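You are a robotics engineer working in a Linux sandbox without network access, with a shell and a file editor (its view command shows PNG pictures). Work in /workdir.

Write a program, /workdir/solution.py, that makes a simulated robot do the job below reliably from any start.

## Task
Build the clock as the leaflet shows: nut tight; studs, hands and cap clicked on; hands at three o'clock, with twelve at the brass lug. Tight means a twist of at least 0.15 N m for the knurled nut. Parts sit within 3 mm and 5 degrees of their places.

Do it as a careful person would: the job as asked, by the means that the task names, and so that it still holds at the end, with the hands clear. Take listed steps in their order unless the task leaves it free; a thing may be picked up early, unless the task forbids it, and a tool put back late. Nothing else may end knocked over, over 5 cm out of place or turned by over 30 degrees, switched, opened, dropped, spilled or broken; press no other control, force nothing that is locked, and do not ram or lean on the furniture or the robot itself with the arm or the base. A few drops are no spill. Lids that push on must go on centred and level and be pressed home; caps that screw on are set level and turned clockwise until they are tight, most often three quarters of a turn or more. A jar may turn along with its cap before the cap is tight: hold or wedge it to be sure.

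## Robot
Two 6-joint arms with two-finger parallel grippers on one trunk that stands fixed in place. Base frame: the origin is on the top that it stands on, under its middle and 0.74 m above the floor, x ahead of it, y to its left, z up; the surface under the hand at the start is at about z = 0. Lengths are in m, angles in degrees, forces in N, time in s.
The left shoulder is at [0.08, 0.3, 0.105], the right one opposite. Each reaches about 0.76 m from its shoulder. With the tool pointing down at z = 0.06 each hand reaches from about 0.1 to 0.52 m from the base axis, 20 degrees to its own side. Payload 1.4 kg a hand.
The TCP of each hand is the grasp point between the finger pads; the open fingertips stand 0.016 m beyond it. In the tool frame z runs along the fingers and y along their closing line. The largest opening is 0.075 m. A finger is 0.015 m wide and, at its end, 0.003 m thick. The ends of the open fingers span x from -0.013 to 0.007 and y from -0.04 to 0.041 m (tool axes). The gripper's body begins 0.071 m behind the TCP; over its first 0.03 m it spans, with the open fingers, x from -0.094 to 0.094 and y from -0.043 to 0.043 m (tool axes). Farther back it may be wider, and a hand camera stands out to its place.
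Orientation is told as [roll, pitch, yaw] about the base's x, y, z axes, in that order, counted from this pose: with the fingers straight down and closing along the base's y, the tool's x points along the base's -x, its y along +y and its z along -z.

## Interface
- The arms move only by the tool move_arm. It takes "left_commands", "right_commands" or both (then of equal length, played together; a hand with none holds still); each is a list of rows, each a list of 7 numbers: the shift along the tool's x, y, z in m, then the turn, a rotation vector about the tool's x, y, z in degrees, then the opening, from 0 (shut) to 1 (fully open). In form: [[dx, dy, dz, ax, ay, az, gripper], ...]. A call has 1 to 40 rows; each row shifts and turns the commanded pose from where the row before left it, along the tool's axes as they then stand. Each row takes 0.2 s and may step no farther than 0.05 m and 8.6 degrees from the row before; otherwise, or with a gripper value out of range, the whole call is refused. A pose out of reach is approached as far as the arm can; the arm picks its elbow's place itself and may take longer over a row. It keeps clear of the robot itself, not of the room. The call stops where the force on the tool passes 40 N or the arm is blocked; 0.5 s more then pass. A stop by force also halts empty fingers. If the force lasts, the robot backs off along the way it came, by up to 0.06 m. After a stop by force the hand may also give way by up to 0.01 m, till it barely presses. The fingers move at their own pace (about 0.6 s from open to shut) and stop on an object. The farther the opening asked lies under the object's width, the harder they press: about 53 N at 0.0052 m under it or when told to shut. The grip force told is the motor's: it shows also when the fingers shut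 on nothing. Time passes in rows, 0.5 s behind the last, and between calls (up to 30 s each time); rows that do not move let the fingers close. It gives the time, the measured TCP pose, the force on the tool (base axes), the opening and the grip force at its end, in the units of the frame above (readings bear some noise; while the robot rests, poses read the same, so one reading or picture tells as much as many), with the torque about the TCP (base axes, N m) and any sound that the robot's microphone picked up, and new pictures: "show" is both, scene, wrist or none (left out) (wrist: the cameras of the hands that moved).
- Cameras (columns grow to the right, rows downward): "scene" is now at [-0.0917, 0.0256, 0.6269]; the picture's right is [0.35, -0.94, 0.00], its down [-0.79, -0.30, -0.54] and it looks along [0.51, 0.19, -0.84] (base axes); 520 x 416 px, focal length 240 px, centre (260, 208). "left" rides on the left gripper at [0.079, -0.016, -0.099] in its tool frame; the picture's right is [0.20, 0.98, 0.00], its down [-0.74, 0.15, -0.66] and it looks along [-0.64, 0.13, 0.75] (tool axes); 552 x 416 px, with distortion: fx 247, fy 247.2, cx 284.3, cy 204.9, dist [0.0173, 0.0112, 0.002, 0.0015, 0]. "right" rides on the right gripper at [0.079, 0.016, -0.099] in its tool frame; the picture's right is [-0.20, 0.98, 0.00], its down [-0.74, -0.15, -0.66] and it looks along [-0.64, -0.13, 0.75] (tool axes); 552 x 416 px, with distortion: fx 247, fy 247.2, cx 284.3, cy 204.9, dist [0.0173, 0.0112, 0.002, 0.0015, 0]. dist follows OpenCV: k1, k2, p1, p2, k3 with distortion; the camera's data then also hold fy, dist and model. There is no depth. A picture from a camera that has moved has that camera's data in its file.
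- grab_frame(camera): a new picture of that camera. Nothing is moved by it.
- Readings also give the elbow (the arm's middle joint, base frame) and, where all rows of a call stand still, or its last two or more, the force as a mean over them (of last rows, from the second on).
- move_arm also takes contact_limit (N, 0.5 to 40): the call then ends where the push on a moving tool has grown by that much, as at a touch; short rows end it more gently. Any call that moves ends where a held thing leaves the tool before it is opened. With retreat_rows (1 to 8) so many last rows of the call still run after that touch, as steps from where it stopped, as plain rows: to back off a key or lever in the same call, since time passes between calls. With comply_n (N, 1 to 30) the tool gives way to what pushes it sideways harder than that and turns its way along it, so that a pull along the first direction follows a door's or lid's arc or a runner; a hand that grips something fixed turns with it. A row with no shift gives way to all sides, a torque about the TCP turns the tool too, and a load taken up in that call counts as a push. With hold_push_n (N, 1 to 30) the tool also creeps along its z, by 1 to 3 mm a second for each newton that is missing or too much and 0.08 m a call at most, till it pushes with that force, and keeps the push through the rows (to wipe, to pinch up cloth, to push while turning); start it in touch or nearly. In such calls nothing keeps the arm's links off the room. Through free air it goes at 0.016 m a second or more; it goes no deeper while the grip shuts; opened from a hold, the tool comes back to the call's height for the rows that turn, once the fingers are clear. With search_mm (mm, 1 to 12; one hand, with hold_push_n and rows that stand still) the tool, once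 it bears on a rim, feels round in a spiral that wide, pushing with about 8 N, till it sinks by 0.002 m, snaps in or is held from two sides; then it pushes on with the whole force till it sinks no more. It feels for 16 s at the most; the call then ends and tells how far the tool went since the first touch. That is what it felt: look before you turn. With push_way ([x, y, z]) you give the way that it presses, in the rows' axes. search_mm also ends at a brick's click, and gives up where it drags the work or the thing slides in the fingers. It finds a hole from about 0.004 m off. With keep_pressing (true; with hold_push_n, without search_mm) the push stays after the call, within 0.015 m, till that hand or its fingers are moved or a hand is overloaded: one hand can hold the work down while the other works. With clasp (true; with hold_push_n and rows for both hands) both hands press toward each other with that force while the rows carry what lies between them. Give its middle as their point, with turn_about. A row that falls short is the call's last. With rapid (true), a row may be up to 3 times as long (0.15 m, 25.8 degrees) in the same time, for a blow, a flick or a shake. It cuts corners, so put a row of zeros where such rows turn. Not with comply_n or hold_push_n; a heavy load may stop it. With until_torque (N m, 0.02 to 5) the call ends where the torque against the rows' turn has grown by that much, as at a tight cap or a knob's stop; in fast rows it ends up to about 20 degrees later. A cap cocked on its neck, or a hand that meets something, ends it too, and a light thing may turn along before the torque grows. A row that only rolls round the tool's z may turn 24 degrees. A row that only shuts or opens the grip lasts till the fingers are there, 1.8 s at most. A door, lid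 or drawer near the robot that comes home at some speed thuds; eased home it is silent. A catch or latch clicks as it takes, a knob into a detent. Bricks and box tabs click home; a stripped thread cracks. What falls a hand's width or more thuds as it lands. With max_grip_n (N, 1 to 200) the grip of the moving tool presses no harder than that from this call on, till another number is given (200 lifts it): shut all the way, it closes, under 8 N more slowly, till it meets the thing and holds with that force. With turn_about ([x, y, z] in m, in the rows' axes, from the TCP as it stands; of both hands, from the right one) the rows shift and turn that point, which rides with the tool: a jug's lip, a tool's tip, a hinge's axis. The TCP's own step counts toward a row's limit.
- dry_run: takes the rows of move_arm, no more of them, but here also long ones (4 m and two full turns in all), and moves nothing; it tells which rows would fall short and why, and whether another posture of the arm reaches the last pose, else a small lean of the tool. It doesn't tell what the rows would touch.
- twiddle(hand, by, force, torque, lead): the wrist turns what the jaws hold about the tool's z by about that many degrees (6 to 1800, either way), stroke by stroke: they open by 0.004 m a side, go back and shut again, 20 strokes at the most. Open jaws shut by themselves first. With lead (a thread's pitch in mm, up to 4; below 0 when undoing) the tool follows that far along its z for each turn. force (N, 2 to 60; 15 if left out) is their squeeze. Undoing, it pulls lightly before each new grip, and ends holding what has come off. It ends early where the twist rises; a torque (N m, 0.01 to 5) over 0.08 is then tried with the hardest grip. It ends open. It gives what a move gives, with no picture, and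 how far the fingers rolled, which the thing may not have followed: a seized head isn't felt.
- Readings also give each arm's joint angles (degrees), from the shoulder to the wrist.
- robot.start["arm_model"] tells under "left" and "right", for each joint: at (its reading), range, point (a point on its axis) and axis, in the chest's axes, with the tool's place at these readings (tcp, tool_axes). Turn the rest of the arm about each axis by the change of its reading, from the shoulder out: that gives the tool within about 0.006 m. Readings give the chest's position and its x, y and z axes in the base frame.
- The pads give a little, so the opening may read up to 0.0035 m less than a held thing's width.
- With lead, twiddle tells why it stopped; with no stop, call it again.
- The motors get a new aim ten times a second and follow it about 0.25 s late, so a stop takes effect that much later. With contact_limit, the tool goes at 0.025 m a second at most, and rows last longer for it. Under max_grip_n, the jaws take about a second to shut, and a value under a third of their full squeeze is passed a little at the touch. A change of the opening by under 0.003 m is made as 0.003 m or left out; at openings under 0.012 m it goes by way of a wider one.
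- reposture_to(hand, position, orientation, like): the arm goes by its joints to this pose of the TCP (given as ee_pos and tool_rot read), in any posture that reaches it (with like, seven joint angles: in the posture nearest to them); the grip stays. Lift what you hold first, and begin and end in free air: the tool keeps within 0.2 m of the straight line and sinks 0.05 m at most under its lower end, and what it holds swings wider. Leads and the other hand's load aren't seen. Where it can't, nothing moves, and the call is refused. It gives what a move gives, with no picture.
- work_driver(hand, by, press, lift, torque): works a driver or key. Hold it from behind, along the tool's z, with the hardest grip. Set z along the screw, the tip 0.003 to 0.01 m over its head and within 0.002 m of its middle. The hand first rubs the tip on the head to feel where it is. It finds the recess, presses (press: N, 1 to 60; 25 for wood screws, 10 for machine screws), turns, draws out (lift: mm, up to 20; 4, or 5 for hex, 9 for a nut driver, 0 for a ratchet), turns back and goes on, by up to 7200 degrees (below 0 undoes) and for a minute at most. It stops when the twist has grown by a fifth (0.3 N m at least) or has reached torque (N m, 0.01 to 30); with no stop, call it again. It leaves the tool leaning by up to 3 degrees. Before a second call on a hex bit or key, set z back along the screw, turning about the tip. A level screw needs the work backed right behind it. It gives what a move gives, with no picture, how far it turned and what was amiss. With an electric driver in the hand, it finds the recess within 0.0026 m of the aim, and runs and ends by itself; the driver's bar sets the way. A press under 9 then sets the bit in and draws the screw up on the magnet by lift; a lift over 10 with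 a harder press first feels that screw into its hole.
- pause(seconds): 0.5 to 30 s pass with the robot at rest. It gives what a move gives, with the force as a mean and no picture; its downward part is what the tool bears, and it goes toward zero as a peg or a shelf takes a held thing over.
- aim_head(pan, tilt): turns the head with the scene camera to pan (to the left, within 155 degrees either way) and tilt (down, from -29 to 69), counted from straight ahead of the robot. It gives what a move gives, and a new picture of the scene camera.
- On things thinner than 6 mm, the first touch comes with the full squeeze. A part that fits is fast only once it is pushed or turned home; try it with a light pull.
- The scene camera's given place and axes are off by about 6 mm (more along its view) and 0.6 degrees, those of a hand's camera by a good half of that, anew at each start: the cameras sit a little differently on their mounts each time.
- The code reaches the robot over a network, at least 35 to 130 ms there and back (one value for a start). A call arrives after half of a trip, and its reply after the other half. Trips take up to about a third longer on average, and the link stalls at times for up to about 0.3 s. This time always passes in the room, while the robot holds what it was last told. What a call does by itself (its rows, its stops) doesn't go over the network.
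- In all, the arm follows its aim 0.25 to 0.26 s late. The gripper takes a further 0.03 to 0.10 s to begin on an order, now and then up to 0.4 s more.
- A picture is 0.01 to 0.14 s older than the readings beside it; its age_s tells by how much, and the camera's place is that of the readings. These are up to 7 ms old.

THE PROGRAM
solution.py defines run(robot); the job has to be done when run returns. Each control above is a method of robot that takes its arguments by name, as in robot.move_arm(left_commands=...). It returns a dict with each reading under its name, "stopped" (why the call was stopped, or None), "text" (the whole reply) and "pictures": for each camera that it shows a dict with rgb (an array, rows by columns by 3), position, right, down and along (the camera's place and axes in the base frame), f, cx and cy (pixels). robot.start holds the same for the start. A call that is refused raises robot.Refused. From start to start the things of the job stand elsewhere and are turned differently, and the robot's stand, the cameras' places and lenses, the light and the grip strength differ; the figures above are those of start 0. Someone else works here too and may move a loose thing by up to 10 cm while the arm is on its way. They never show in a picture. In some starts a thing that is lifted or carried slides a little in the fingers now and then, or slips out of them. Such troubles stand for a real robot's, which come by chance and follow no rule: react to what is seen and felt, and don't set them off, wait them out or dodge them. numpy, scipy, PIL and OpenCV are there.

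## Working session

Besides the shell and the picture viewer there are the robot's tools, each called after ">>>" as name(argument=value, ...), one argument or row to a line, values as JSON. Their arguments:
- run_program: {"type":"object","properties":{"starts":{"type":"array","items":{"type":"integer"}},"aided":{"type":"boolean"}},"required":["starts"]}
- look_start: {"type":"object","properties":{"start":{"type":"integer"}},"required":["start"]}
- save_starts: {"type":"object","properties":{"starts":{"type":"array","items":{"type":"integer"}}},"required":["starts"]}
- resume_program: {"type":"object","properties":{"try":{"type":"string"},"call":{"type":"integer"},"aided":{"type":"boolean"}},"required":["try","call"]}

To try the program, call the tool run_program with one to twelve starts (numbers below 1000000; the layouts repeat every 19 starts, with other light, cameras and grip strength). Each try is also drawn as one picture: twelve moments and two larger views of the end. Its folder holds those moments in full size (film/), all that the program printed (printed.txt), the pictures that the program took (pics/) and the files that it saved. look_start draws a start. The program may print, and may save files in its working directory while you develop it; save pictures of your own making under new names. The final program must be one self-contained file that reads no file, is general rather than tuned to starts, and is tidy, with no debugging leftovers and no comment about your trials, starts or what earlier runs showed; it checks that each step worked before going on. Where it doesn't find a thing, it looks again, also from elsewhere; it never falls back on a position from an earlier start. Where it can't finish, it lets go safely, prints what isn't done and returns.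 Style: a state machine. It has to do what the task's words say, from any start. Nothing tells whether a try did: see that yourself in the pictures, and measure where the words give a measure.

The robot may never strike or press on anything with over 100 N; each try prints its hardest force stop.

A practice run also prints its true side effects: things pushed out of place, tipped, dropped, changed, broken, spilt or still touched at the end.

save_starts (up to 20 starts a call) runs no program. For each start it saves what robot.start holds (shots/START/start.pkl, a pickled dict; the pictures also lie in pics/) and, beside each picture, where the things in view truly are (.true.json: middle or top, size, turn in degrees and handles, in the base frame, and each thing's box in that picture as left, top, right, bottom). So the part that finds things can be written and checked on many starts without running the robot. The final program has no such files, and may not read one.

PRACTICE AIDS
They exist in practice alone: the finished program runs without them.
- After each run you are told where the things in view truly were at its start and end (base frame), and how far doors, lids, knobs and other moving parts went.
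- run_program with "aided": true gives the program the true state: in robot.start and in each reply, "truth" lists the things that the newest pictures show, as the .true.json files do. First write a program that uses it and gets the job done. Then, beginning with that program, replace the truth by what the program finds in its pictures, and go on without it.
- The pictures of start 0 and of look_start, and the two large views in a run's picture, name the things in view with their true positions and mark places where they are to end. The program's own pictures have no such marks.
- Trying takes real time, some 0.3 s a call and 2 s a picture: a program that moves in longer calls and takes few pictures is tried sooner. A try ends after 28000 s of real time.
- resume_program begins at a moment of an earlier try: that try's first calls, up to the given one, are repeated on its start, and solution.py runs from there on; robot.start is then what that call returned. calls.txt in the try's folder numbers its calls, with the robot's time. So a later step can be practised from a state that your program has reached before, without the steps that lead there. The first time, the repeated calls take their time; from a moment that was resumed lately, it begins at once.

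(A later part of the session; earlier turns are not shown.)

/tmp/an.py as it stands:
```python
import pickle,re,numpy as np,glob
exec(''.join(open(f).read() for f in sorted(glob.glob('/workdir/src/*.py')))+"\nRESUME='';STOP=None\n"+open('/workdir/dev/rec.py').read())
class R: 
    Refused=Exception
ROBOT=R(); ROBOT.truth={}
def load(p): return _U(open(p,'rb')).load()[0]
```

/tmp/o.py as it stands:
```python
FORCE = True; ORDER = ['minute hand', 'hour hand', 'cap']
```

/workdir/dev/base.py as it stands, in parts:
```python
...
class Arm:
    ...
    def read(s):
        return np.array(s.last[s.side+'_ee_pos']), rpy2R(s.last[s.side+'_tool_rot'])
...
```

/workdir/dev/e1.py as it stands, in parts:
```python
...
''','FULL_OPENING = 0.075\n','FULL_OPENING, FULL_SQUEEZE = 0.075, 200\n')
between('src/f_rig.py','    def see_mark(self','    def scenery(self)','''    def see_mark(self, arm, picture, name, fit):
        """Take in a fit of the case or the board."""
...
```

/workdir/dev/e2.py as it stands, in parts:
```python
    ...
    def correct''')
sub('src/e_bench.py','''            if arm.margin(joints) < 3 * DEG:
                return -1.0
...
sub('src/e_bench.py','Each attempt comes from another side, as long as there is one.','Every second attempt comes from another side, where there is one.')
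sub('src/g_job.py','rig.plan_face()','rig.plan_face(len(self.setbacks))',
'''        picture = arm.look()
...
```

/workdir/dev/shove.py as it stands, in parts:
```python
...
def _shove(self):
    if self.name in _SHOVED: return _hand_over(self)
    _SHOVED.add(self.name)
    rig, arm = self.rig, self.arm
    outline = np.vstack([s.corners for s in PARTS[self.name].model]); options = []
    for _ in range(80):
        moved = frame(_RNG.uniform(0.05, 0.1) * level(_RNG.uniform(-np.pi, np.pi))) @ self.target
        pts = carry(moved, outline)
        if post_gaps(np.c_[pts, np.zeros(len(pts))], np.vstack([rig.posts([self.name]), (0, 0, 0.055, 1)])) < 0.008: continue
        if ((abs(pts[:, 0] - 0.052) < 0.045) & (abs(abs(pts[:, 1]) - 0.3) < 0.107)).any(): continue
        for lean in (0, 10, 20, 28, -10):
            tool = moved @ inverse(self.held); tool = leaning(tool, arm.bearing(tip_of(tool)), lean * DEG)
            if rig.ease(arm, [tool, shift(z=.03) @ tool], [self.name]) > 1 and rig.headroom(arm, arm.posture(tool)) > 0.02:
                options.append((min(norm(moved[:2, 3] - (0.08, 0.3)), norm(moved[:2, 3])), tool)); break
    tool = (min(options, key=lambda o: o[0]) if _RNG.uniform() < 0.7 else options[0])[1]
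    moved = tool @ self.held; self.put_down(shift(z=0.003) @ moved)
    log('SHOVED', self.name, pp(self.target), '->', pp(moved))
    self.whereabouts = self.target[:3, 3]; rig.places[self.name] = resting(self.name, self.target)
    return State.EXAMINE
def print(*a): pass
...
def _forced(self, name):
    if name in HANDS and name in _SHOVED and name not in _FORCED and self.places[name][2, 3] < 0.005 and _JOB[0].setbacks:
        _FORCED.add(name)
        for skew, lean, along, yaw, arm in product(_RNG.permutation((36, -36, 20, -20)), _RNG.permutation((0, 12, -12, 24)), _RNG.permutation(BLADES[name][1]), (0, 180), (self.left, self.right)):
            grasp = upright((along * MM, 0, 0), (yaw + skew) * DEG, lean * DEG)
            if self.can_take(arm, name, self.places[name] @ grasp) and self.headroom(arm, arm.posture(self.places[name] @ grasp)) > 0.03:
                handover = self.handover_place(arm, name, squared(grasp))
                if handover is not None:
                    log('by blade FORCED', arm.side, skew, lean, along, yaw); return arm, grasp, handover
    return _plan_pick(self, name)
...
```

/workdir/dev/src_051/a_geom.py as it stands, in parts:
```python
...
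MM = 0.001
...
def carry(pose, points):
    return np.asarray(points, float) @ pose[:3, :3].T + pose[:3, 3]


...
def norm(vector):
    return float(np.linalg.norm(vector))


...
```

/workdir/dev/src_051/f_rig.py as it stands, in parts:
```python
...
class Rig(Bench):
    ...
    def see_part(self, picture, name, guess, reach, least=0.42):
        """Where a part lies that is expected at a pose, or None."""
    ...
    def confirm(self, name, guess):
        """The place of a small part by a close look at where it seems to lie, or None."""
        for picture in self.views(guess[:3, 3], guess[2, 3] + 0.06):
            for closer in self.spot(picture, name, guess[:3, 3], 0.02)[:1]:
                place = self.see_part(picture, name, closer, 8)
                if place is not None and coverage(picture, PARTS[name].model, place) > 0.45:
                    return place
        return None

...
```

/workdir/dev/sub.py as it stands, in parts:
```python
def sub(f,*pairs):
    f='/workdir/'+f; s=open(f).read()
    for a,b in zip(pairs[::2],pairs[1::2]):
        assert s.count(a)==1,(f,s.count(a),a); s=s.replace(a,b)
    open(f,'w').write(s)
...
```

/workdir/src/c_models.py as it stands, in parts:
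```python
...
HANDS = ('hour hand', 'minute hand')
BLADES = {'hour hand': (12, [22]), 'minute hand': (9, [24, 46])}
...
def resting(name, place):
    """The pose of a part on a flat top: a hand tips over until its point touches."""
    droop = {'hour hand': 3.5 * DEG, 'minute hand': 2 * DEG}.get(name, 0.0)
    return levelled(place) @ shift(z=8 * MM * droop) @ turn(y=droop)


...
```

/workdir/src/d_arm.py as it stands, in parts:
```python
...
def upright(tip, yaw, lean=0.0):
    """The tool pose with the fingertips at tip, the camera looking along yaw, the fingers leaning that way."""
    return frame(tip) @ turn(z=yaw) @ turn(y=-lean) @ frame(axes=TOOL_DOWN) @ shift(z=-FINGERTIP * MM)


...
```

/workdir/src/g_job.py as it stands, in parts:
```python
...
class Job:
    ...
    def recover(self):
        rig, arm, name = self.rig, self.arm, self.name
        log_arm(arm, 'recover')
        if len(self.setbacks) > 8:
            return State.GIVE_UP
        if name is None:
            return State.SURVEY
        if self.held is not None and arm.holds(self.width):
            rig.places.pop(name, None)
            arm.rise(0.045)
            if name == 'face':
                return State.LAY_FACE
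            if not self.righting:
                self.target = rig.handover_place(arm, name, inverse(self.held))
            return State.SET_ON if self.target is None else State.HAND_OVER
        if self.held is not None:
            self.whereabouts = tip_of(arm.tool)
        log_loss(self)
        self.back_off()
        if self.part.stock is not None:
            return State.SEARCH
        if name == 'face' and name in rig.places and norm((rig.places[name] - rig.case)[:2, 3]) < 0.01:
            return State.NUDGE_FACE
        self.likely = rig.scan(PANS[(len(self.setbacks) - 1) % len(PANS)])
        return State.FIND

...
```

>>> run_program(
  starts=[118,115,121,129],
  aided=true,
)

```text
start 118: the program ran to its end; ended at 508 s after 347 calls; force stops 0; side effects: none; picture: runs/055_start118/film.png
truly, at the start (base frame, m): clock movement middle [0.384, -0.111, 0.027], turned -22.0 degrees; poured clock face middle [0.326, 0.346, 0.034], turned -90.0 degrees; washer middle [0.261, -0.038, 0.018], turned -119.0 degrees; knurled nut middle [0.231, -0.091, 0.019], turned -119.0 degrees; hour stud middle [0.095, -0.09, 0.022], turned -119.0 degrees; hour hand middle [0.222, -0.025, 0.019], turned -119.0 degrees; minute hand middle [0.147, -0.078, 0.019], turned -29.0 degrees; drying puck middle [0.326, 0.346, 0.015], turned -110.0 degrees; clock case middle [0.357, 0.15, 0.021], turned -90.0 degrees; long frame rail middle [0.332, 0.505, 0.011], turned 0.0 degrees; clock leaflet middle [0.623, 0.175, 0.133], turned -74.0 degrees; short frame rail middle [0.332, 0.554, 0.011], turned 0.0 degrees; long frame rail middle [0.332, 0.603, 0.011], turned 0.0 degrees; peg board middle [0.18, -0.062, 0.01], turned -119.0 degrees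; short frame rail middle [0.332, 0.652, 0.011], turned 0.0 degrees
truly, at the end (base frame, m): clock movement middle [0.384, -0.111, 0.027], turned -22.0 degrees; poured clock face middle [0.326, 0.346, 0.034], turned -90.0 degrees; washer middle [0.261, -0.038, 0.018], turned -119.0 degrees; knurled nut middle [0.231, -0.091, 0.019], turned -119.0 degrees; hour stud middle [0.159, 0.025, 0.022], turned -119.0 degrees; hour hand middle [0.355, 0.14, 0.024], turned -28.0 degrees; centre cap middle [0.339, 0.15, 0.029], turned 28.0 degrees; short frame rail middle [0.332, 0.554, 0.011], turned 0.0 degrees; long frame rail middle [0.332, 0.505, 0.011], turned 0.0 degrees; long frame rail middle [0.332, 0.603, 0.011], turned 0.0 degrees; short frame rail middle [0.332, 0.652, 0.011], turned 0.0 degrees; peg board middle [0.18, -0.062, 0.01], turned -119.0 degrees; back board middle [0.332, 0.83, 0.016], turned -90.0 degrees; clock case middle [0.357, 0.15, 0.021], turned -90.0 degrees

start 115: the program ran to its end; ended at 401 s after 262 calls; force stops 1, the hardest at 40 N; side effects: none; picture: runs/055_start115/film.png
truly, at the start (base frame, m): clock movement middle [0.462, -0.032, 0.027], turned 131.0 degrees; poured clock face middle [0.325, 0.348, 0.034], turned -82.0 degrees; washer middle [0.358, 0.006, 0.018], turned -83.0 degrees; knurled nut middle [0.365, -0.054, 0.019], turned -83.0 degrees; hour hand middle [0.319, -0.006, 0.019], turned -83.0 degrees; minute hand middle [0.289, -0.093, 0.019], turned 7.0 degrees; centre cap middle [0.372, -0.113, 0.021], turned -83.0 degrees; drying puck middle [0.325, 0.348, 0.015], turned -102.0 degrees; clock case middle [0.357, 0.15, 0.021], turned -90.0 degrees; long frame rail middle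 [0.332, 0.505, 0.011], turned 0.0 degrees; peg board middle [0.307, -0.06, 0.01], turned -83.0 degrees; short frame rail middle [0.332, 0.554, 0.011], turned 0.0 degrees; clock leaflet middle [0.676, 0.197, 0.133], turned -91.0 degrees; long frame rail middle [0.332, 0.603, 0.011], turned 0.0 degrees; short frame rail middle [0.332, 0.652, 0.011], turned 0.0 degrees
truly, at the end (base frame, m): clock movement middle [0.462, -0.032, 0.027], turned 131.0 degrees; poured clock face middle [0.325, 0.348, 0.034], turned -82.0 degrees; washer middle [0.358, 0.006, 0.018], turned -83.0 degrees; knurled nut middle [0.365, -0.053, 0.019], turned -83.0 degrees; hour stud middle [0.253, -0.133, 0.022], turned -83.0 degrees; hour hand middle [0.35, 0.141, 0.024], turned -30.0 degrees; minute hand middle [0.365, 0.135, 0.021], turned -119.0 degrees; centre cap middle [0.337, 0.149, 0.029], turned -9.0 degrees; long frame rail middle [0.332, 0.505, 0.011], turned 0.0 degrees; short frame rail middle [0.332, 0.554, 0.011], turned 0.0 degrees; long frame rail middle [0.332, 0.603, 0.011], turned 0.0 degrees; short frame rail middle [0.332, 0.652, 0.011], turned 0.0 degrees; peg board middle [0.306, -0.06, 0.01], turned -83.0 degrees; back board middle [0.332, 0.83, 0.016], turned -90.0 degrees; clock case middle [0.357, 0.15, 0.021], turned -90.0 degrees

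start 121: the program ran to its end; ended at 557 s after 331 calls; force stops 0; side effects: none; picture: runs/055_start121/film.png
truly, at the start (base frame, m): clock movement middle [0.408, -0.195, 0.027], turned -5.0 degrees; poured clock face middle [0.22, 0.245, 0.034], turned -78.0 degrees; washer middle [0.314, -0.177, 0.018], turned -117.0 degrees; knurled nut middle [0.287, -0.231, 0.019], turned -117.0 degrees; hour hand middle [0.275, -0.166, 0.019], turned -117.0 degrees; minute hand middle [0.202, -0.222, 0.019], turned -27.0 degrees; long frame rail middle [0.282, 0.405, 0.011], turned 0.0 degrees; clock leaflet middle [0.529, 0.122, 0.133], turned -90.0 degrees; peg board middle [0.235, -0.205, 0.01], turned -117.0 degrees; short frame rail middle [0.282, 0.454, 0.011], turned 0.0 degrees; long frame rail middle [0.282, 0.503, 0.011], turned 0.0 degrees; clock case middle [0.307, 0.05, 0.021], turned -90.0 degrees; short frame rail middle [0.282, 0.552, 0.011], turned 0.0 degrees
truly, at the end (base frame, m): clock movement middle [0.408, -0.195, 0.027], turned -5.0 degrees; poured clock face middle [0.177, 0.223, 0.026], turned -78.0 degrees; washer middle [0.314, -0.177, 0.018], turned -116.0 degrees; knurled nut middle [0.287, -0.23, 0.019], turned -116.0 degrees; hour stud middle [0.209, -0.118, 0.022], turned -116.0 degrees; hour stud middle [0.189, -0.157, 0.022], turned -116.0 degrees; hour stud middle [0.17, -0.197, 0.022], turned -116.0 degrees; hour hand middle [0.298, 0.037, 0.017], turned -45.0 degrees; minute hand middle [0.103, 0.153, 0.002], turned -105.0 degrees; centre cap middle [0.285, 0.052, 0.022], turned 51.0 degrees; long frame rail middle [0.282, 0.503, 0.011], turned 0.0 degrees; short frame rail middle [0.282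, 0.552, 0.011], turned 0.0 degrees; peg board middle [0.235, -0.204, 0.01], turned -116.0 degrees; short frame rail middle [0.282, 0.454, 0.011], turned 0.0 degrees; long frame rail middle [0.282, 0.405, 0.011], turned 0.0 degrees; back board middle [0.282, 0.73, 0.016], turned -90.0 degrees

start 129: the program ran to its end; ended at 455 s after 273 calls; force stops 0; side effects: none; picture: runs/055_start129/film.png
truly, at the start (base frame, m): clock movement middle [0.163, -0.226, 0.027], turned 16.0 degrees; poured clock face middle [0.283, 0.364, 0.034], turned -103.0 degrees; washer middle [0.329, -0.009, 0.018], turned -102.0 degrees; knurled nut middle [0.317, -0.068, 0.019], turned -102.0 degrees; hour hand middle [0.289, -0.008, 0.019], turned -102.0 degrees; minute hand middle [0.233, -0.081, 0.019], turned -12.0 degrees; clock case middle [0.307, 0.15, 0.021], turned -90.0 degrees; long frame rail middle [0.282, 0.505, 0.011], turned 0.0 degrees; clock leaflet middle [0.563, 0.092, 0.133], turned -81.0 degrees; short frame rail middle [0.282, 0.554, 0.011], turned 0.0 degrees; peg board middle [0.26, -0.056, 0.01], turned -102.0 degrees; long frame rail middle [0.282, 0.603, 0.011], turned 0.0 degrees; short frame rail middle [0.282, 0.652, 0.011], turned 0.0 degrees
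truly, at the end (base frame, m): clock movement middle [0.163, -0.226, 0.027], turned 16.0 degrees; poured clock face middle [0.283, 0.364, 0.034], turned -103.0 degrees; washer middle [0.329, -0.009, 0.018], turned -102.0 degrees; knurled nut middle [0.317, -0.067, 0.019], turned -102.0 degrees; hour hand middle [0.302, 0.138, 0.025], turned -35.0 degrees; minute hand middle [0.311, 0.129, 0.021], turned -127.0 degrees; centre cap middle [0.286, 0.148, 0.029], turned -10.0 degrees; long frame rail middle [0.282, 0.505, 0.011], turned 0.0 degrees; short frame rail middle [0.282, 0.554, 0.011], turned 0.0 degrees; long frame rail middle [0.282, 0.603, 0.011], turned 0.0 degrees; short frame rail middle [0.282, 0.652, 0.011], turned 0.0 degrees; peg board middle [0.26, -0.056, 0.01], turned -102.0 degrees; back board middle [0.282, 0.83, 0.016], turned -90.0 degrees; clock case middle [0.307, 0.15, 0.021], turned -90.0 degrees
```

```bash
cd /workdir && for d in runs/055_start*; do echo $d; grep "SETBACK\|RESULT\|SHOVED\|Error\|by blade\|on peg" $d/log.txt | cut -c1-170; done
```

```text
runs/055_start115
[54] SHOVED minute hand [195. 115.   0.] [ 0.  0. 57.] -> [141.8 191.1   0.3] [ 12.  -25.5  54.3]
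[57] SETBACK minute hand the minute hand is not where it lay
[67] by blade FORCED left 20 -12 46 180
[80] SETBACK minute hand the left hand was stopped in row 1 (left hand): the force on the tool passed its limit at 40 N (the readings are from after the stop)
[106] RESULT minute hand tilt 2 setbacks 2 ['the minute hand is not where it lay', 'the left hand was stopped in row 1 (left hand): the force on the tool passed its limit
[138] SHOVED hour hand [195. 115.   0.] [  0.    0.  -54.2] -> [142.4  64.1  -0. ] [  0.    0.  -54.2]
[140] SETBACK hour hand the hour hand is not where it lay
[148] by blade FORCED left 20 0 22 0
[190] RESULT hour hand tilt 4 setbacks 1 ['the hour hand is not where it lay']
[222] SHOVED cap [195. 115.   0.] [  0.    0.  -42.1] -> [159.1 202.7   0.3] [ 24.5  14.  -39. ]
[225] SETBACK cap the cap is not where it lay
[256] RESULT cap tilt 0 setbacks 1 ['the cap is not where it lay']
runs/055_start118
[51] SHOVED minute hand [140. 130.   0.] [ 0.   0.  49.4] -> [151.9 225.8   0.7] [ 15.2 -23.8  46.2]
[54] SETBACK minute hand the minute hand is not where it lay
[62] by blade FORCED left 20 0 24 0
[102] SETBACK minute hand the fingers did not close on the minute hand
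[161] RESULT minute hand tilt 2 setbacks 2 ['the minute hand is not where it lay', 'the fingers did not close on the minute hand']
[195] SHOVED hour hand [140. 130.   0.] [  0.    0.  -64.3] -> [78.2 53.9 -0.2] [-10.9 -25.9 -61.8]
[197] SETBACK hour hand the hour hand is not where it lay
[206] SETBACK hour hand the left hand cannot reach the place
[262] RESULT hour hand tilt 4 setbacks 2 ['the hour hand is not where it lay', 'the left hand cannot reach the place']
[298] SHOVED cap [140. 130.   0.] [  0.    0.  -23.1] -> [105.5  39.7   0. ] [  0.    0.  -23.1]
[300] SETBACK cap the cap is not where it lay
[341] RESULT cap tilt 0 setbacks 1 ['the cap is not where it lay']
runs/055_start121
[54] SHOVED minute hand [150. 110.   0.] [ 0.   0.  17.6] -> [ 93.8 172.1   0. ] [ 9.3 -3.7 17.3]
[57] SETBACK minute hand the minute hand is not where it lay
[65] by blade FORCED left 20 12 24 0
[66] SETBACK minute hand the left hand cannot reach the place
[79] SETBACK minute hand the right hand cannot reach the place
[89] SETBACK minute hand the left hand cannot reach the place
[98] SETBACK minute hand the left hand cannot reach the place
[107] SETBACK minute hand the left hand cannot reach the place
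[115] by blade right 0 0 46 0
[122] SETBACK minute hand the minute hand is not where it lay
[147] SETBACK minute hand the fingers did not close on the minute hand
[180] SETBACK minute hand the fingers did not close on the minute hand
[180] RESULT minute hand FAILED ['the minute hand is not where it lay', 'the left hand cannot reach the place', 'the right hand cannot reach the place', 'the left hand ca
[184] SETBACK hour hand the right hand cannot reach the place
[189] on peg hour hand True [-0.44  0.23]
[220] SHOVED hour hand [150. 110.   0.] [  0.    0.  -79.6] -> [103.7  62.    0. ] [  0.    0.  -79.6]
[220] by blade FORCED left -36 24 22 0
[222] SETBACK hour hand the hour hand is not where it lay
[253] RESULT hour hand tilt 4 setbacks 2 ['the right hand cannot reach the place', 'the hour hand is not where it lay']
[291] SHOVED cap [150. 110.   0.] [  0.    0.  -43.5] -> [217.7 122.9   0.1] [  9.2   3.9 -43.2]
[294] SETBACK cap the cap is not where it lay
[325] RESULT cap tilt 0 setbacks 1 ['the cap is not where it lay']
runs/055_start129
[51] SHOVED minute hand [140. 130.   0.] [ 0.   0.  49.5] -> [151.1 225.6   0.4] [ 15.2 -23.8  46.3]
[54] SETBACK minute hand the minute hand is not where it lay
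[62] by blade FORCED left 36 -12 46 180
[109] RESULT minute hand tilt 2 setbacks 1 ['the minute hand is not where it lay']
[139] SHOVED hour hand [140. 130.   0.] [  0.    0.  -64.1] -> [87.2 62.8  0. ] [ -6.9 -18.8 -62.9]
[141] SETBACK hour hand the hour hand is not where it lay
[150] SETBACK hour hand the left hand cannot reach the place
[199] RESULT hour hand tilt 3 setbacks 2 ['the hour hand is not where it lay', 'the left hand cannot reach the place']
[232] SHOVED cap [140. 130.   0.] [  0.    0.  -57.5] -> [170.9 207.4   0.3] [ 20.5  19.5 -54. ]
[235] SETBACK cap the cap is not where it lay
[267] RESULT cap tilt 0 setbacks 1 ['the cap is not where it lay']
```

```bash
cd /workdir && cp dev/final_051.py solution.py; echo "--- 115"; awk -F'[][]' '$2>=66 && $2<=84' runs/055_start115/log.txt | cut -c1-260; echo "--- 118"; awk -F'[][]' '$2>=62 && $2<=103' runs/055_start118/log.txt | grep -v "settle\|touch" | cut -c1-220
```

```text
--- 115
[67] spot minute hand [(0.65, 147.0, 187.0, 0.0)] T<[160. 216.   2.] -34.0 2 [-2.  7.]>
[67] see minute hand 0.99 86 [ 3.08  2.33  0.14  0.08 -2.01 -4.6 ] T<[160. 216.   2.] -34.0 2 [-2.  7.]>
[67] ===== EXAMINE minute hand t=142
[67] ===== PICK minute hand t=142
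[67] by blade FORCED left 20 -12 46 180
[67] travel left via 1 room 0.00 height 46.00
[69] see minute hand 0.96 71 [-3.31  1.3  -0.1  -0.   -2.    0.15] T<[160. 216.   2.] -34.0 2 [-2.  7.]>
[70]    settle [1.1 0.7 0.4]
[71]    touch 0.00 1.04 [0.0, 0.4, 0.6]
[72]    touch 2.00 2.53 [-0.4, -0.1, 3.2]
[73]    touch 4.00 4.42 [-0.2, -0.1, 5.5]
[73]   ground off 4.54
[74] see minute hand 1.00 87 [ 0.62  0.93  0.    0.   -2.   -0.18] T<[160. 216.   2.] -34.0 2 [-2.  7.]>
[76]    settle [ 0.2 -0.1  1.6]
[77]    settle [-0.1 -0.3  0.9]
[78]    settle [ 0.1 -0.3  0.6]
[79] see minute hand 1.00 91 [-0.04  0.74 -0.02  0.   -2.   -0.01] T<[160. 216.   2.] -34.0 2 [-2.  7.]>
[80]   ~ move_arm stopped in row 1 (left hand): the force on the tool passed its limit at 40 N (the readings are from after the stop); the commanded pose is now the measured one
[80] SETBACK minute hand the left hand was stopped in row 1 (left hand): the force on the tool passed its limit at 40 N (the readings are from after the stop)
[80] ===== RECOVER minute hand t=160
[80] recover left tip [169.5 227.5   6.6] F [0.8, -0.6, -0.2] T [0.0, 0.02, 0.0] open 7.9 50.90
[81] ===== HAND_OVER minute hand t=162
[81] travel left via 0 room 0.00 height 58.00
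[83]    touch 0.00 2.06 [-0.3, -0.2, 2.2]
[84]    touch 2.00 3.85 [-0.2, -0.4, 3.3]
--- 118
[62] spot minute hand [(0.59, 173.0, 203.0, 0.0)] T<[157. 175.   2.] -40.0 2 [-2.  7.]>
[62] see minute hand 0.47 136 [ 8.97  1.81  0.31  0.02 -2.   -0.91] T<[157. 175.   2.] -40.0 2 [-2.  7.]>
[62] ===== EXAMINE minute hand t=136
[62] ===== PICK minute hand t=136
[62] by blade FORCED left 20 0 24 0
[62] travel left via 1 room 0.00 height 46.00
[64] see minute hand 0.50 107 [ 0.52  2.27  0.03 -0.02 -2.    0.9 ] T<[157. 175.   2.] -40.0 2 [-2.  7.]>
[70]   ground off 1.37
[71] see minute hand 0.52 120 [-1.66 -0.72 -0.1  -0.01 -2.    0.5 ] T<[157. 175.   2.] -40.0 2 [-2.  7.]>
[76] see minute hand 0.54 118 [-0.95 -0.21 -0.09 -0.   -2.    0.02] T<[157. 175.   2.] -40.0 2 [-2.  7.]>
[77] grip left tip [154.4 177.6   2. ] F [0.4, -1.7, 0.2] T [0.02, -0.01, 0.0] open 8.6 9.70
[78] grip left tip [154.4 177.6   2. ] F [-0.5, 0.7, 0.7] T [-0.06, -0.02, -0.01] open 8.6 9.00
[79] see minute hand 0.27 56 [-0.08 -0.89 -0.   -0.73 -2.17  2.22] T<[155. 177.   2.] -17.0 3 [-2.  7.]>
[79] held [24. -0. 15.] [180.   0. 180.]
[80] ===== HAND_OVER minute hand t=159
[80] travel left via 0 room 0.00 height 46.00
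[85] put left tip [155.2 111.1   1.6] F [-0.1, -1.2, 6.4] T [0.0, -0.03, 0.0] open 8.6 9.30
[88] ===== EXAMINE minute hand t=171
[88] ===== PICK minute hand t=171
[88] travel left via 0 room 0.00 height 46.00
[90] see minute hand 0.44 97 [ 1.53 -2.01  0.04 -0.01 -2.    0.44] T<[154. 109.   2.] 42.0 2 [-2.  7.]>
[95]   ground off 1.88
[96] see minute hand 0.49 116 [-8.67 -0.83 -0.35 -0.01 -2.    0.91] T<[154. 109.   2.] 42.0 2 [-2.  7.]>
[101] see minute hand 0.43 97 [ 7.07  0.4   0.23 -0.01 -2.    0.52] T<[154. 109.   2.] 42.0 2 [-2.  7.]>
[102] grip left tip [132.3 134.1   2.6] F [-0.4, 0.0, 0.1] T [-0.01, 0.0, 0.01] open 7.9 30.20
[102] SETBACK minute hand the fingers did not close on the minute hand
[102] ===== RECOVER minute hand t=184
[102] recover left tip [132.3 134.1   2.6] F [-0.4, 0.0, 0.1] T [-0.01, 0.0, 0.01] open 7.9 30.20
[103] TRUTH minute hand [([0.153, 0.108, 0.002], 43.0, 2, [-0.002, 0.007])]
```

```bash
cd /workdir && awk -F'[][]' '$2>=60 && $2<=186' runs/055_start121/log.txt | grep -v "settle\|touch\|=====" | cut -c1-250; python - <<'EOF'
import pickle
r=pickle.load(open('/workdir/runs/055_start121/rec.pkl','rb')); last=None
for i,(n,kw,rep) in enumerate(r['calls'],1):
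    for t in rep.get('truth') or []:
        if 'face' in t['name'] and t['centre']!=last: print(i,t['centre'],t['tilt']); last=t['centre']
EOF
```

```text
[61] travel left via 0 room 0.00 height 46.00
[63] spot minute hand [(0.49, 80.0, 157.0, 0.0), (0.48, 134.0, 155.0, 0.0)] T<[106. 160.   2.] -90.0 2 [-2.  7.]>
[63] travel left via 0 room 0.00 height 55.00
[65] spot minute hand [(0.73, 73.0, 155.0, 0.0)] T<[106. 160.   2.] -90.0 2 [-2.  7.]>
[65] see minute hand 0.93 96 [ 1.84  0.22  0.08  0.02 -2.   -1.25] T<[106. 160.   2.] -90.0 2 [-2.  7.]>
[65] by blade FORCED left 20 12 24 0
[65] travel left via 0 room 0.00 height 46.00
[66]   ~ move_arm left hand out of reach, approached as far as the arm can: row 7 (row 7: the arm would meet the robot's body; short by 0.002 m and 4.0 degrees)
[66] SETBACK minute hand the left hand cannot reach the place
[66] recover left tip [ 76.9 161.2  54. ] F [-0.5, 0.7, 1.1] T [0.02, 0.01, -0.01] open 32.3 0.10
[67] TRUTH minute hand [([0.106, 0.16, 0.002], -90.0, 2, [-0.002, 0.007])]
[70] travel left via 0 room 0.00 height 46.00
[72] spot minute hand [(0.68, 72.0, 153.0, 0.0), (0.57, 127.0, 153.0, 0.0)] T<[106. 160.   2.] -90.0 2 [-2.  7.]>
[72] travel left via 0 room 0.00 height 46.00
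[74] spot minute hand [(0.72, 74.0, 154.0, 0.0)] T<[106. 160.   2.] -90.0 2 [-2.  7.]>
[74] see minute hand 0.91 93 [ 0.89 -0.21  0.05  0.02 -2.   -1.01] T<[106. 160.   2.] -90.0 2 [-2.  7.]>
[74] travel left via 0 room 0.00 height 55.00
[75] travel right via 0 room 0.00 height 58.00
[77] see minute hand 0.96 68 [ 0.47  8.73  0.04 -0.   -2.    0.04] T<[106. 160.   2.] -90.0 2 [-2.  7.]>
[79]   ~ move_arm right hand out of reach, approached as far as the arm can: row 3 (row 3: the arm would meet the robot's body; short by 0.003 m and 0.0 degrees)
[79] SETBACK minute hand the right hand cannot reach the place
[79] recover right tip [ 76.8 163.2  14.2] F [-0.1, 0.0, -0.3] T [-0.02, -0.01, 0.0] open 32.8 0.10
[80] TRUTH minute hand [([0.106, 0.16, 0.002], -90.0, 2, [-0.002, 0.007])]
[83] travel right via 0 room 0.00 height 58.00
[84] travel left via 0 room 0.00 height 55.00
[86] spot minute hand [(0.68, 72.0, 153.0, 0.0), (0.57, 128.0, 153.0, 0.0)] T<[106. 160.   2.] -90.0 2 [-2.  7.]>
[86] travel left via 0 room 0.00 height 46.00
[88] spot minute hand [(0.73, 73.0, 154.0, 0.0)] T<[106. 160.   2.] -90.0 2 [-2.  7.]>
[88] see minute hand 0.92 95 [ 1.94  0.87  0.08  0.02 -2.   -1.27] T<[106. 160.   2.] -90.0 2 [-2.  7.]>
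[88] travel left via 1 room -18.59 height 46.00
[89]   ~ move_arm left hand out of reach, approached as far as the arm can: row 32 (row 32: the arm would meet the robot's body; short by 0.005 m and 4.0 degrees)
[89] SETBACK minute hand the left hand cannot reach the place
[89] recover left tip [ 79.1 149.   58.9] F [0.7, 0.0, 0.3] T [0.01, 0.0, 0.02] open 32.1 0.00
[90] TRUTH minute hand [([0.106, 0.16, 0.002], -90.0, 2, [-0.002, 0.007])]
[93] travel left via 0 room 0.00 height 46.00
[95] spot minute hand [(0.68, 74.0, 153.0, 0.0), (0.57, 128.0, 151.0, 0.0)] T<[106. 160.   2.] -90.0 2 [-2.  7.]>
[95] travel left via 0 room 0.00 height 46.00
[97] spot minute hand [(0.73, 73.0, 154.0, 0.0)] T<[106. 160.   2.] -90.0 2 [-2.  7.]>
[97] see minute hand 0.91 95 [ 1.95  0.49  0.08  0.02 -2.   -1.08] T<[106. 160.   2.] -90.0 2 [-2.  7.]>
[97] travel left via 0 room 0.00 height 46.00
[98]   ~ move_arm left hand out of reach, approached as far as the arm can: row 6 (row 6: the arm would meet the robot's body; short by 0.001 m and 3.0 degrees)
[98] SETBACK minute hand the left hand cannot reach the place
[98] recover left tip [ 66.5 160.3  56. ] F [1.3, 0.3, 0.4] T [0.0, 0.01, 0.0] open 31.9 0.00
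[99] TRUTH minute hand [([0.106, 0.16, 0.002], -90.0, 2, [-0.002, 0.007])]
[102] travel left via 0 room 0.00 height 46.00
[104] spot minute hand [(0.68, 72.0, 153.0, 0.0), (0.58, 126.0, 151.0, 0.0)] T<[106. 160.   2.] -90.0 2 [-2.  7.]>
[104] travel left via 0 room 0.00 height 46.00
[106] spot minute hand [(0.72, 73.0, 154.0, 0.0)] T<[106. 160.   2.] -90.0 2 [-2.  7.]>
[106] see minute hand 0.92 93 [ 1.92  0.29  0.08  0.02 -2.   -1.08] T<[106. 160.   2.] -90.0 2 [-2.  7.]>
[106] travel left via 0 room 0.00 height 46.00
[107]   ~ move_arm left hand out of reach, approached as far as the arm can: row 4 (row 4: the arm would meet the robot's body; short by 0.001 m and 4.0 degrees)
[107] SETBACK minute hand the left hand cannot reach the place
[107] recover left tip [ 67.9 164.3  55.7] F [0.3, -0.7, -0.2] T [0.0, 0.02, -0.01] open 32.3 0.00
[108] TRUTH minute hand [([0.106, 0.16, 0.002], -90.0, 2, [-0.002, 0.007])]
[111] travel left via 0 room 0.00 height 46.00
[113] spot minute hand [(0.68, 72.0, 153.0, 0.0), (0.59, 126.0, 154.0, 0.0)] T<[106. 160.   2.] -90.0 2 [-2.  7.]>
[113] travel left via 0 room 0.00 height 46.00
[115] spot minute hand [(0.72, 73.0, 154.0, 0.0)] T<[106. 160.   2.] -90.0 2 [-2.  7.]>
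[115] see minute hand 0.92 93 [ 2.17  0.54  0.09  0.02 -2.   -0.94] T<[106. 160.   2.] -90.0 2 [-2.  7.]>
[115] by blade right 0 0 46 0
[115] travel left via 0 room 0.00 height 55.00
[116] travel right via 0 room 0.00 height 58.00
[118] see minute hand 0.95 126 [-0.28  8.58  0.03  0.   -2.   -0.03] T<[106. 160.   2.] -90.0 2 [-2.  7.]>
[121]   ground off 13.25
[122] see minute hand 0.23 153 [-4.73  3.08 -0.17 -0.01 -2.    0.53] T<[103. 153.   2.] -105.0 2 [-2.  7.]>
[122] SETBACK minute hand the minute hand is not where it lay
[122] recover right tip [119.6 160.3  13.5] F [0.9, 0.8, 5.3] T [0.06, -0.08, -0.03] open 31.5 0.00
[123] TRUTH minute hand [([0.103, 0.153, 0.002], -105.0, 2, [-0.002, 0.007])]
[126] travel right via 0 room 0.00 height 58.00
[127] travel left via 0 room 0.00 height 55.00
[129] spot minute hand [(0.65, 72.0, 157.0, 0.0), (0.61, 126.0, 142.0, 0.0)] T<[103. 153.   2.] -105.0 2 [-2.  7.]>
[129] travel left via 0 room 0.00 height 46.00
[130]   ~ move_arm left hand out of reach, approached as far as the arm can: row 11 (row 11: the arm would meet the robot's body; short by 0.004 m and 3.0 degrees)
[131] spot minute hand [(0.66, 73.0, 160.0, 0.0)] T<[103. 153.   2.] -105.0 2 [-2.  7.]>
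[131] see minute hand 0.98 85 [ 2.17 -2.36  0.11 -0.08 -2.    4.49] T<[103. 153.   2.] -105.0 2 [-2.  7.]>
[131] travel left via 0 room 0.00 height 55.00
[132] travel right via 0 room 0.00 height 58.00
[134] see minute hand 0.80 127 [-4.18  6.12 -0.1  -0.01 -2.01  0.73] T<[103. 153.   2.] -105.0 2 [-2.  7.]>
[139]   ground off 9.65
[140] see minute hand 0.55 129 [ 8.26 -1.59  0.26  0.02 -1.99 -1.34] T<[103. 153.   2.] -105.0 2 [-2.  7.]>
[146] see minute hand 0.55 119 [ 2.38  0.1   0.05  0.   -2.   -0.08] T<[103. 153.   2.] -105.0 2 [-2.  7.]>
[147] grip right tip [ 80.6 160.6  13.8] F [0.4, 0.3, 1.1] T [-0.03, -0.02, -0.02] open 0.0 11.10
[147] SETBACK minute hand the fingers did not close on the minute hand
[147] recover right tip [ 80.6 160.6  13.8] F [0.4, 0.3, 1.1] T [-0.03, -0.02, -0.02] open 0.0 11.10
[148] TRUTH minute hand [([0.103, 0.153, 0.002], -105.0, 2, [-0.002, 0.007])]
[151] travel right via 0 room 0.00 height 58.00
[152] travel left via 0 room 0.00 height 55.00
[154] spot minute hand [(0.66, 73.0, 158.0, 0.0), (0.61, 126.0, 143.0, 0.0)] T<[103. 153.   2.] -105.0 2 [-2.  7.]>
[154] travel left via 0 room 0.00 height 46.00
[155]   ~ move_arm left hand out of reach, approached as far as the arm can: row 11 (row 11: the arm would meet the robot's body; short by 0.004 m and 2.0 degrees)
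[156] spot minute hand [(0.67, 74.0, 159.0, 0.0)] T<[103. 153.   2.] -105.0 2 [-2.  7.]>
[156] see minute hand 0.94 70 [ 2.48 -3.08  0.11 -0.07 -2.    4.24] T<[103. 153.   2.] -105.0 2 [-2.  7.]>
[156] travel left via 0 room 0.00 height 55.00
[157] travel right via 0 room 0.00 height 58.00
[159] see minute hand 0.81 128 [-5.85  7.83 -0.14 -0.01 -2.01  0.79] T<[103. 153.   2.] -105.0 2 [-2.  7.]>
[170]   ground off 8.81
[171] see minute hand 0.57 131 [ 8.53 -1.39  0.26  0.02 -2.   -0.97] T<[103. 153.   2.] -105.0 2 [-2.  7.]>
[179] see minute hand 0.60 120 [ 0.8  -0.17  0.01  0.   -2.   -0.08] T<[103. 153.   2.] -105.0 2 [-2.  7.]>
[180] grip right tip [ 78.7 156.   16.7] F [-0.1, 0.3, 0.0] T [0.01, 0.02, 0.01] open 0.0 8.90
[180] SETBACK minute hand the fingers did not close on the minute hand
[180] recover right tip [ 78.7 156.   16.7] F [-0.1, 0.3, 0.0] T [0.01, 0.02, 0.01] open 0.0 8.90
[180] RESULT minute hand FAILED ['the minute hand is not where it lay', 'the left hand cannot reach the place', 'the right hand cannot reach the place', 'the left hand cannot reach the place', 'the left hand cannot reach the place', 'the left hand ca
[183] travel right via 0 room 0.00 height 58.00
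[184]   ~ move_arm right hand out of reach, approached as far as the arm can: row 1 (row 1: joint 4 at its end (1 is at the shoulder); short by 0.019 m and 1.0 degrees)
[184] SETBACK hour hand the right hand cannot reach the place
[184] recover right tip [ 79.6 150.   78.8] F [-0.1, -0.7, -0.8] T [0.01, -0.03, 0.01] open 31.9 0.10
[185] TRUTH hour hand [([0.275, -0.166, 0.019], -117.0, 0, [0.016, 0.022])]
1 [0.22, 0.245, 0.034] 0
47 [0.218, 0.243, 0.044] 19
48 [0.206, 0.242, 0.04] 25
52 [0.204, 0.242, 0.039] 24
53 [0.178, 0.229, 0.028] 16
119 [0.178, 0.228, 0.028] 17
125 [0.178, 0.229, 0.028] 17
127 [0.178, 0.228, 0.028] 16
128 [0.178, 0.228, 0.027] 16
130 [0.178, 0.227, 0.027] 16
132 [0.178, 0.226, 0.027] 16
133 [0.178, 0.224, 0.027] 16
136 [0.178, 0.223, 0.027] 16
138 [0.178, 0.223, 0.026] 16
144 [0.178, 0.222, 0.026] 16
150 [0.178, 0.221, 0.026] 15
290 [0.177, 0.223, 0.026] 15
```

```bash
cd /workdir && python - <<'EOF'
import glob,re,numpy as np
good=[];bad=[]
for f in glob.glob('/workdir/runs/0[345]*/log.txt'):
    L=open(f).read().split('\n')
    for a,b in zip(L,L[1:]):
        m=re.match(r'\[\d+\] spot (hour|minute) hand \[\(([\d.]+), ([-\d.]+), ([-\d.]+)',a); n=re.match(r'\[\d+\] see \w+ hand ([\d.]+) (\d+) .*T<\[ *([-\d.]+) +([-\d.]+) +([-\d.]+) *\] ([-\d.]+) (\d+)',b)
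        if m and n:
            yaw=np.radians(float(n.group(6))+(90 if m.group(1)=='minute' else 0)); d=30 if m.group(1)=='minute' else 17
            hub=np.array([float(n.group(3)),float(n.group(4))])-d*np.array([np.cos(yaw),np.sin(yaw)])
            e=np.linalg.norm(hub-[float(m.group(3)),float(m.group(4))])
            (good if e<14 else bad).append((float(n.group(1)),int(n.group(7))))
print('right',sorted(good)); print('wrong',sorted(bad))
EOF
```

```text
right [(0.65, 15), (0.66, 14), (0.81, 2), (0.85, 2), (0.87, 4), (0.91, 2), (0.91, 2), (0.92, 2), (0.92, 2), (0.92, 2), (0.93, 2), (0.94, 2), (0.94, 4), (0.96, 2), (0.96, 2), (0.96, 16), (0.98, 2), (0.98, 2), (0.98, 2), (0.98, 3), (0.99, 2), (0.99, 2), (0.99, 2), (0.99, 2), (1.0, 2), (1.0, 2), (1.0, 3), (1.0, 4), (1.0, 4)]
wrong [(0.45, 16), (0.45, 16), (0.46, 16), (0.47, 2)]
```

```bash
cd /workdir && cat > /tmp/fix.py <<'EOF'
import sys; sys.path.insert(0,'/workdir/dev')
from sub import *
sub('src/f_rig.py','''                place = self.see_part(picture, name, closer, 8)
''','''                place = self.see_part(picture, name, closer, 8, 0.57 if name in HANDS else 0.42)
''')
sub('src/e_bench.py','''upright((along * MM, 0, 0), (yaw''','''upright((along * MM, 0, 1.8 * MM), (yaw''')
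sub('src/g_job.py','len(self.setbacks) > 8','len(self.setbacks) > 11')
sub('dev/shove.py','upright((along * MM, 0, 0), (yaw','upright((along * MM, 0, 1.8 * MM), (yaw',
"(0, 0, 0.055, 1)])) < 0.008","(0, 0, 0.055, 1), (*rig.places['face'][:2, 3], 0.105, 0.05)])) < 0.008")
EOF
python /tmp/fix.py; python - <<'EOF'
exec(open('/tmp/an.py').read())
for n in HANDS:
    p=resting(n,np.eye(4))
    for a in BLADES[n][1]: print(n,a,'tip z',carry(p,(a*MM,0,1.8*MM))[2]/MM,'blade',carry(p,(a*MM,0,2*MM))[2]/MM,carry(p,(a*MM,0,4.7*MM))[2]/MM)
EOF
echo "FORCE = True; ORDER = ['minute hand', 'hour hand']" > /tmp/o.py; dev/build.sh /tmp/o.py dev/shove.py && echo ok
```

```text
hour hand 22 tip z 0.9422669579509217 blade 1.1418939176352951 3.8368578733743357
minute hand 24 tip z 1.2405682480934421 blade 1.440446413497261 4.13880164644882
minute hand 46 tip z 0.4727793206384209 blade 0.6726574860422398 3.371012718993798
ok
```

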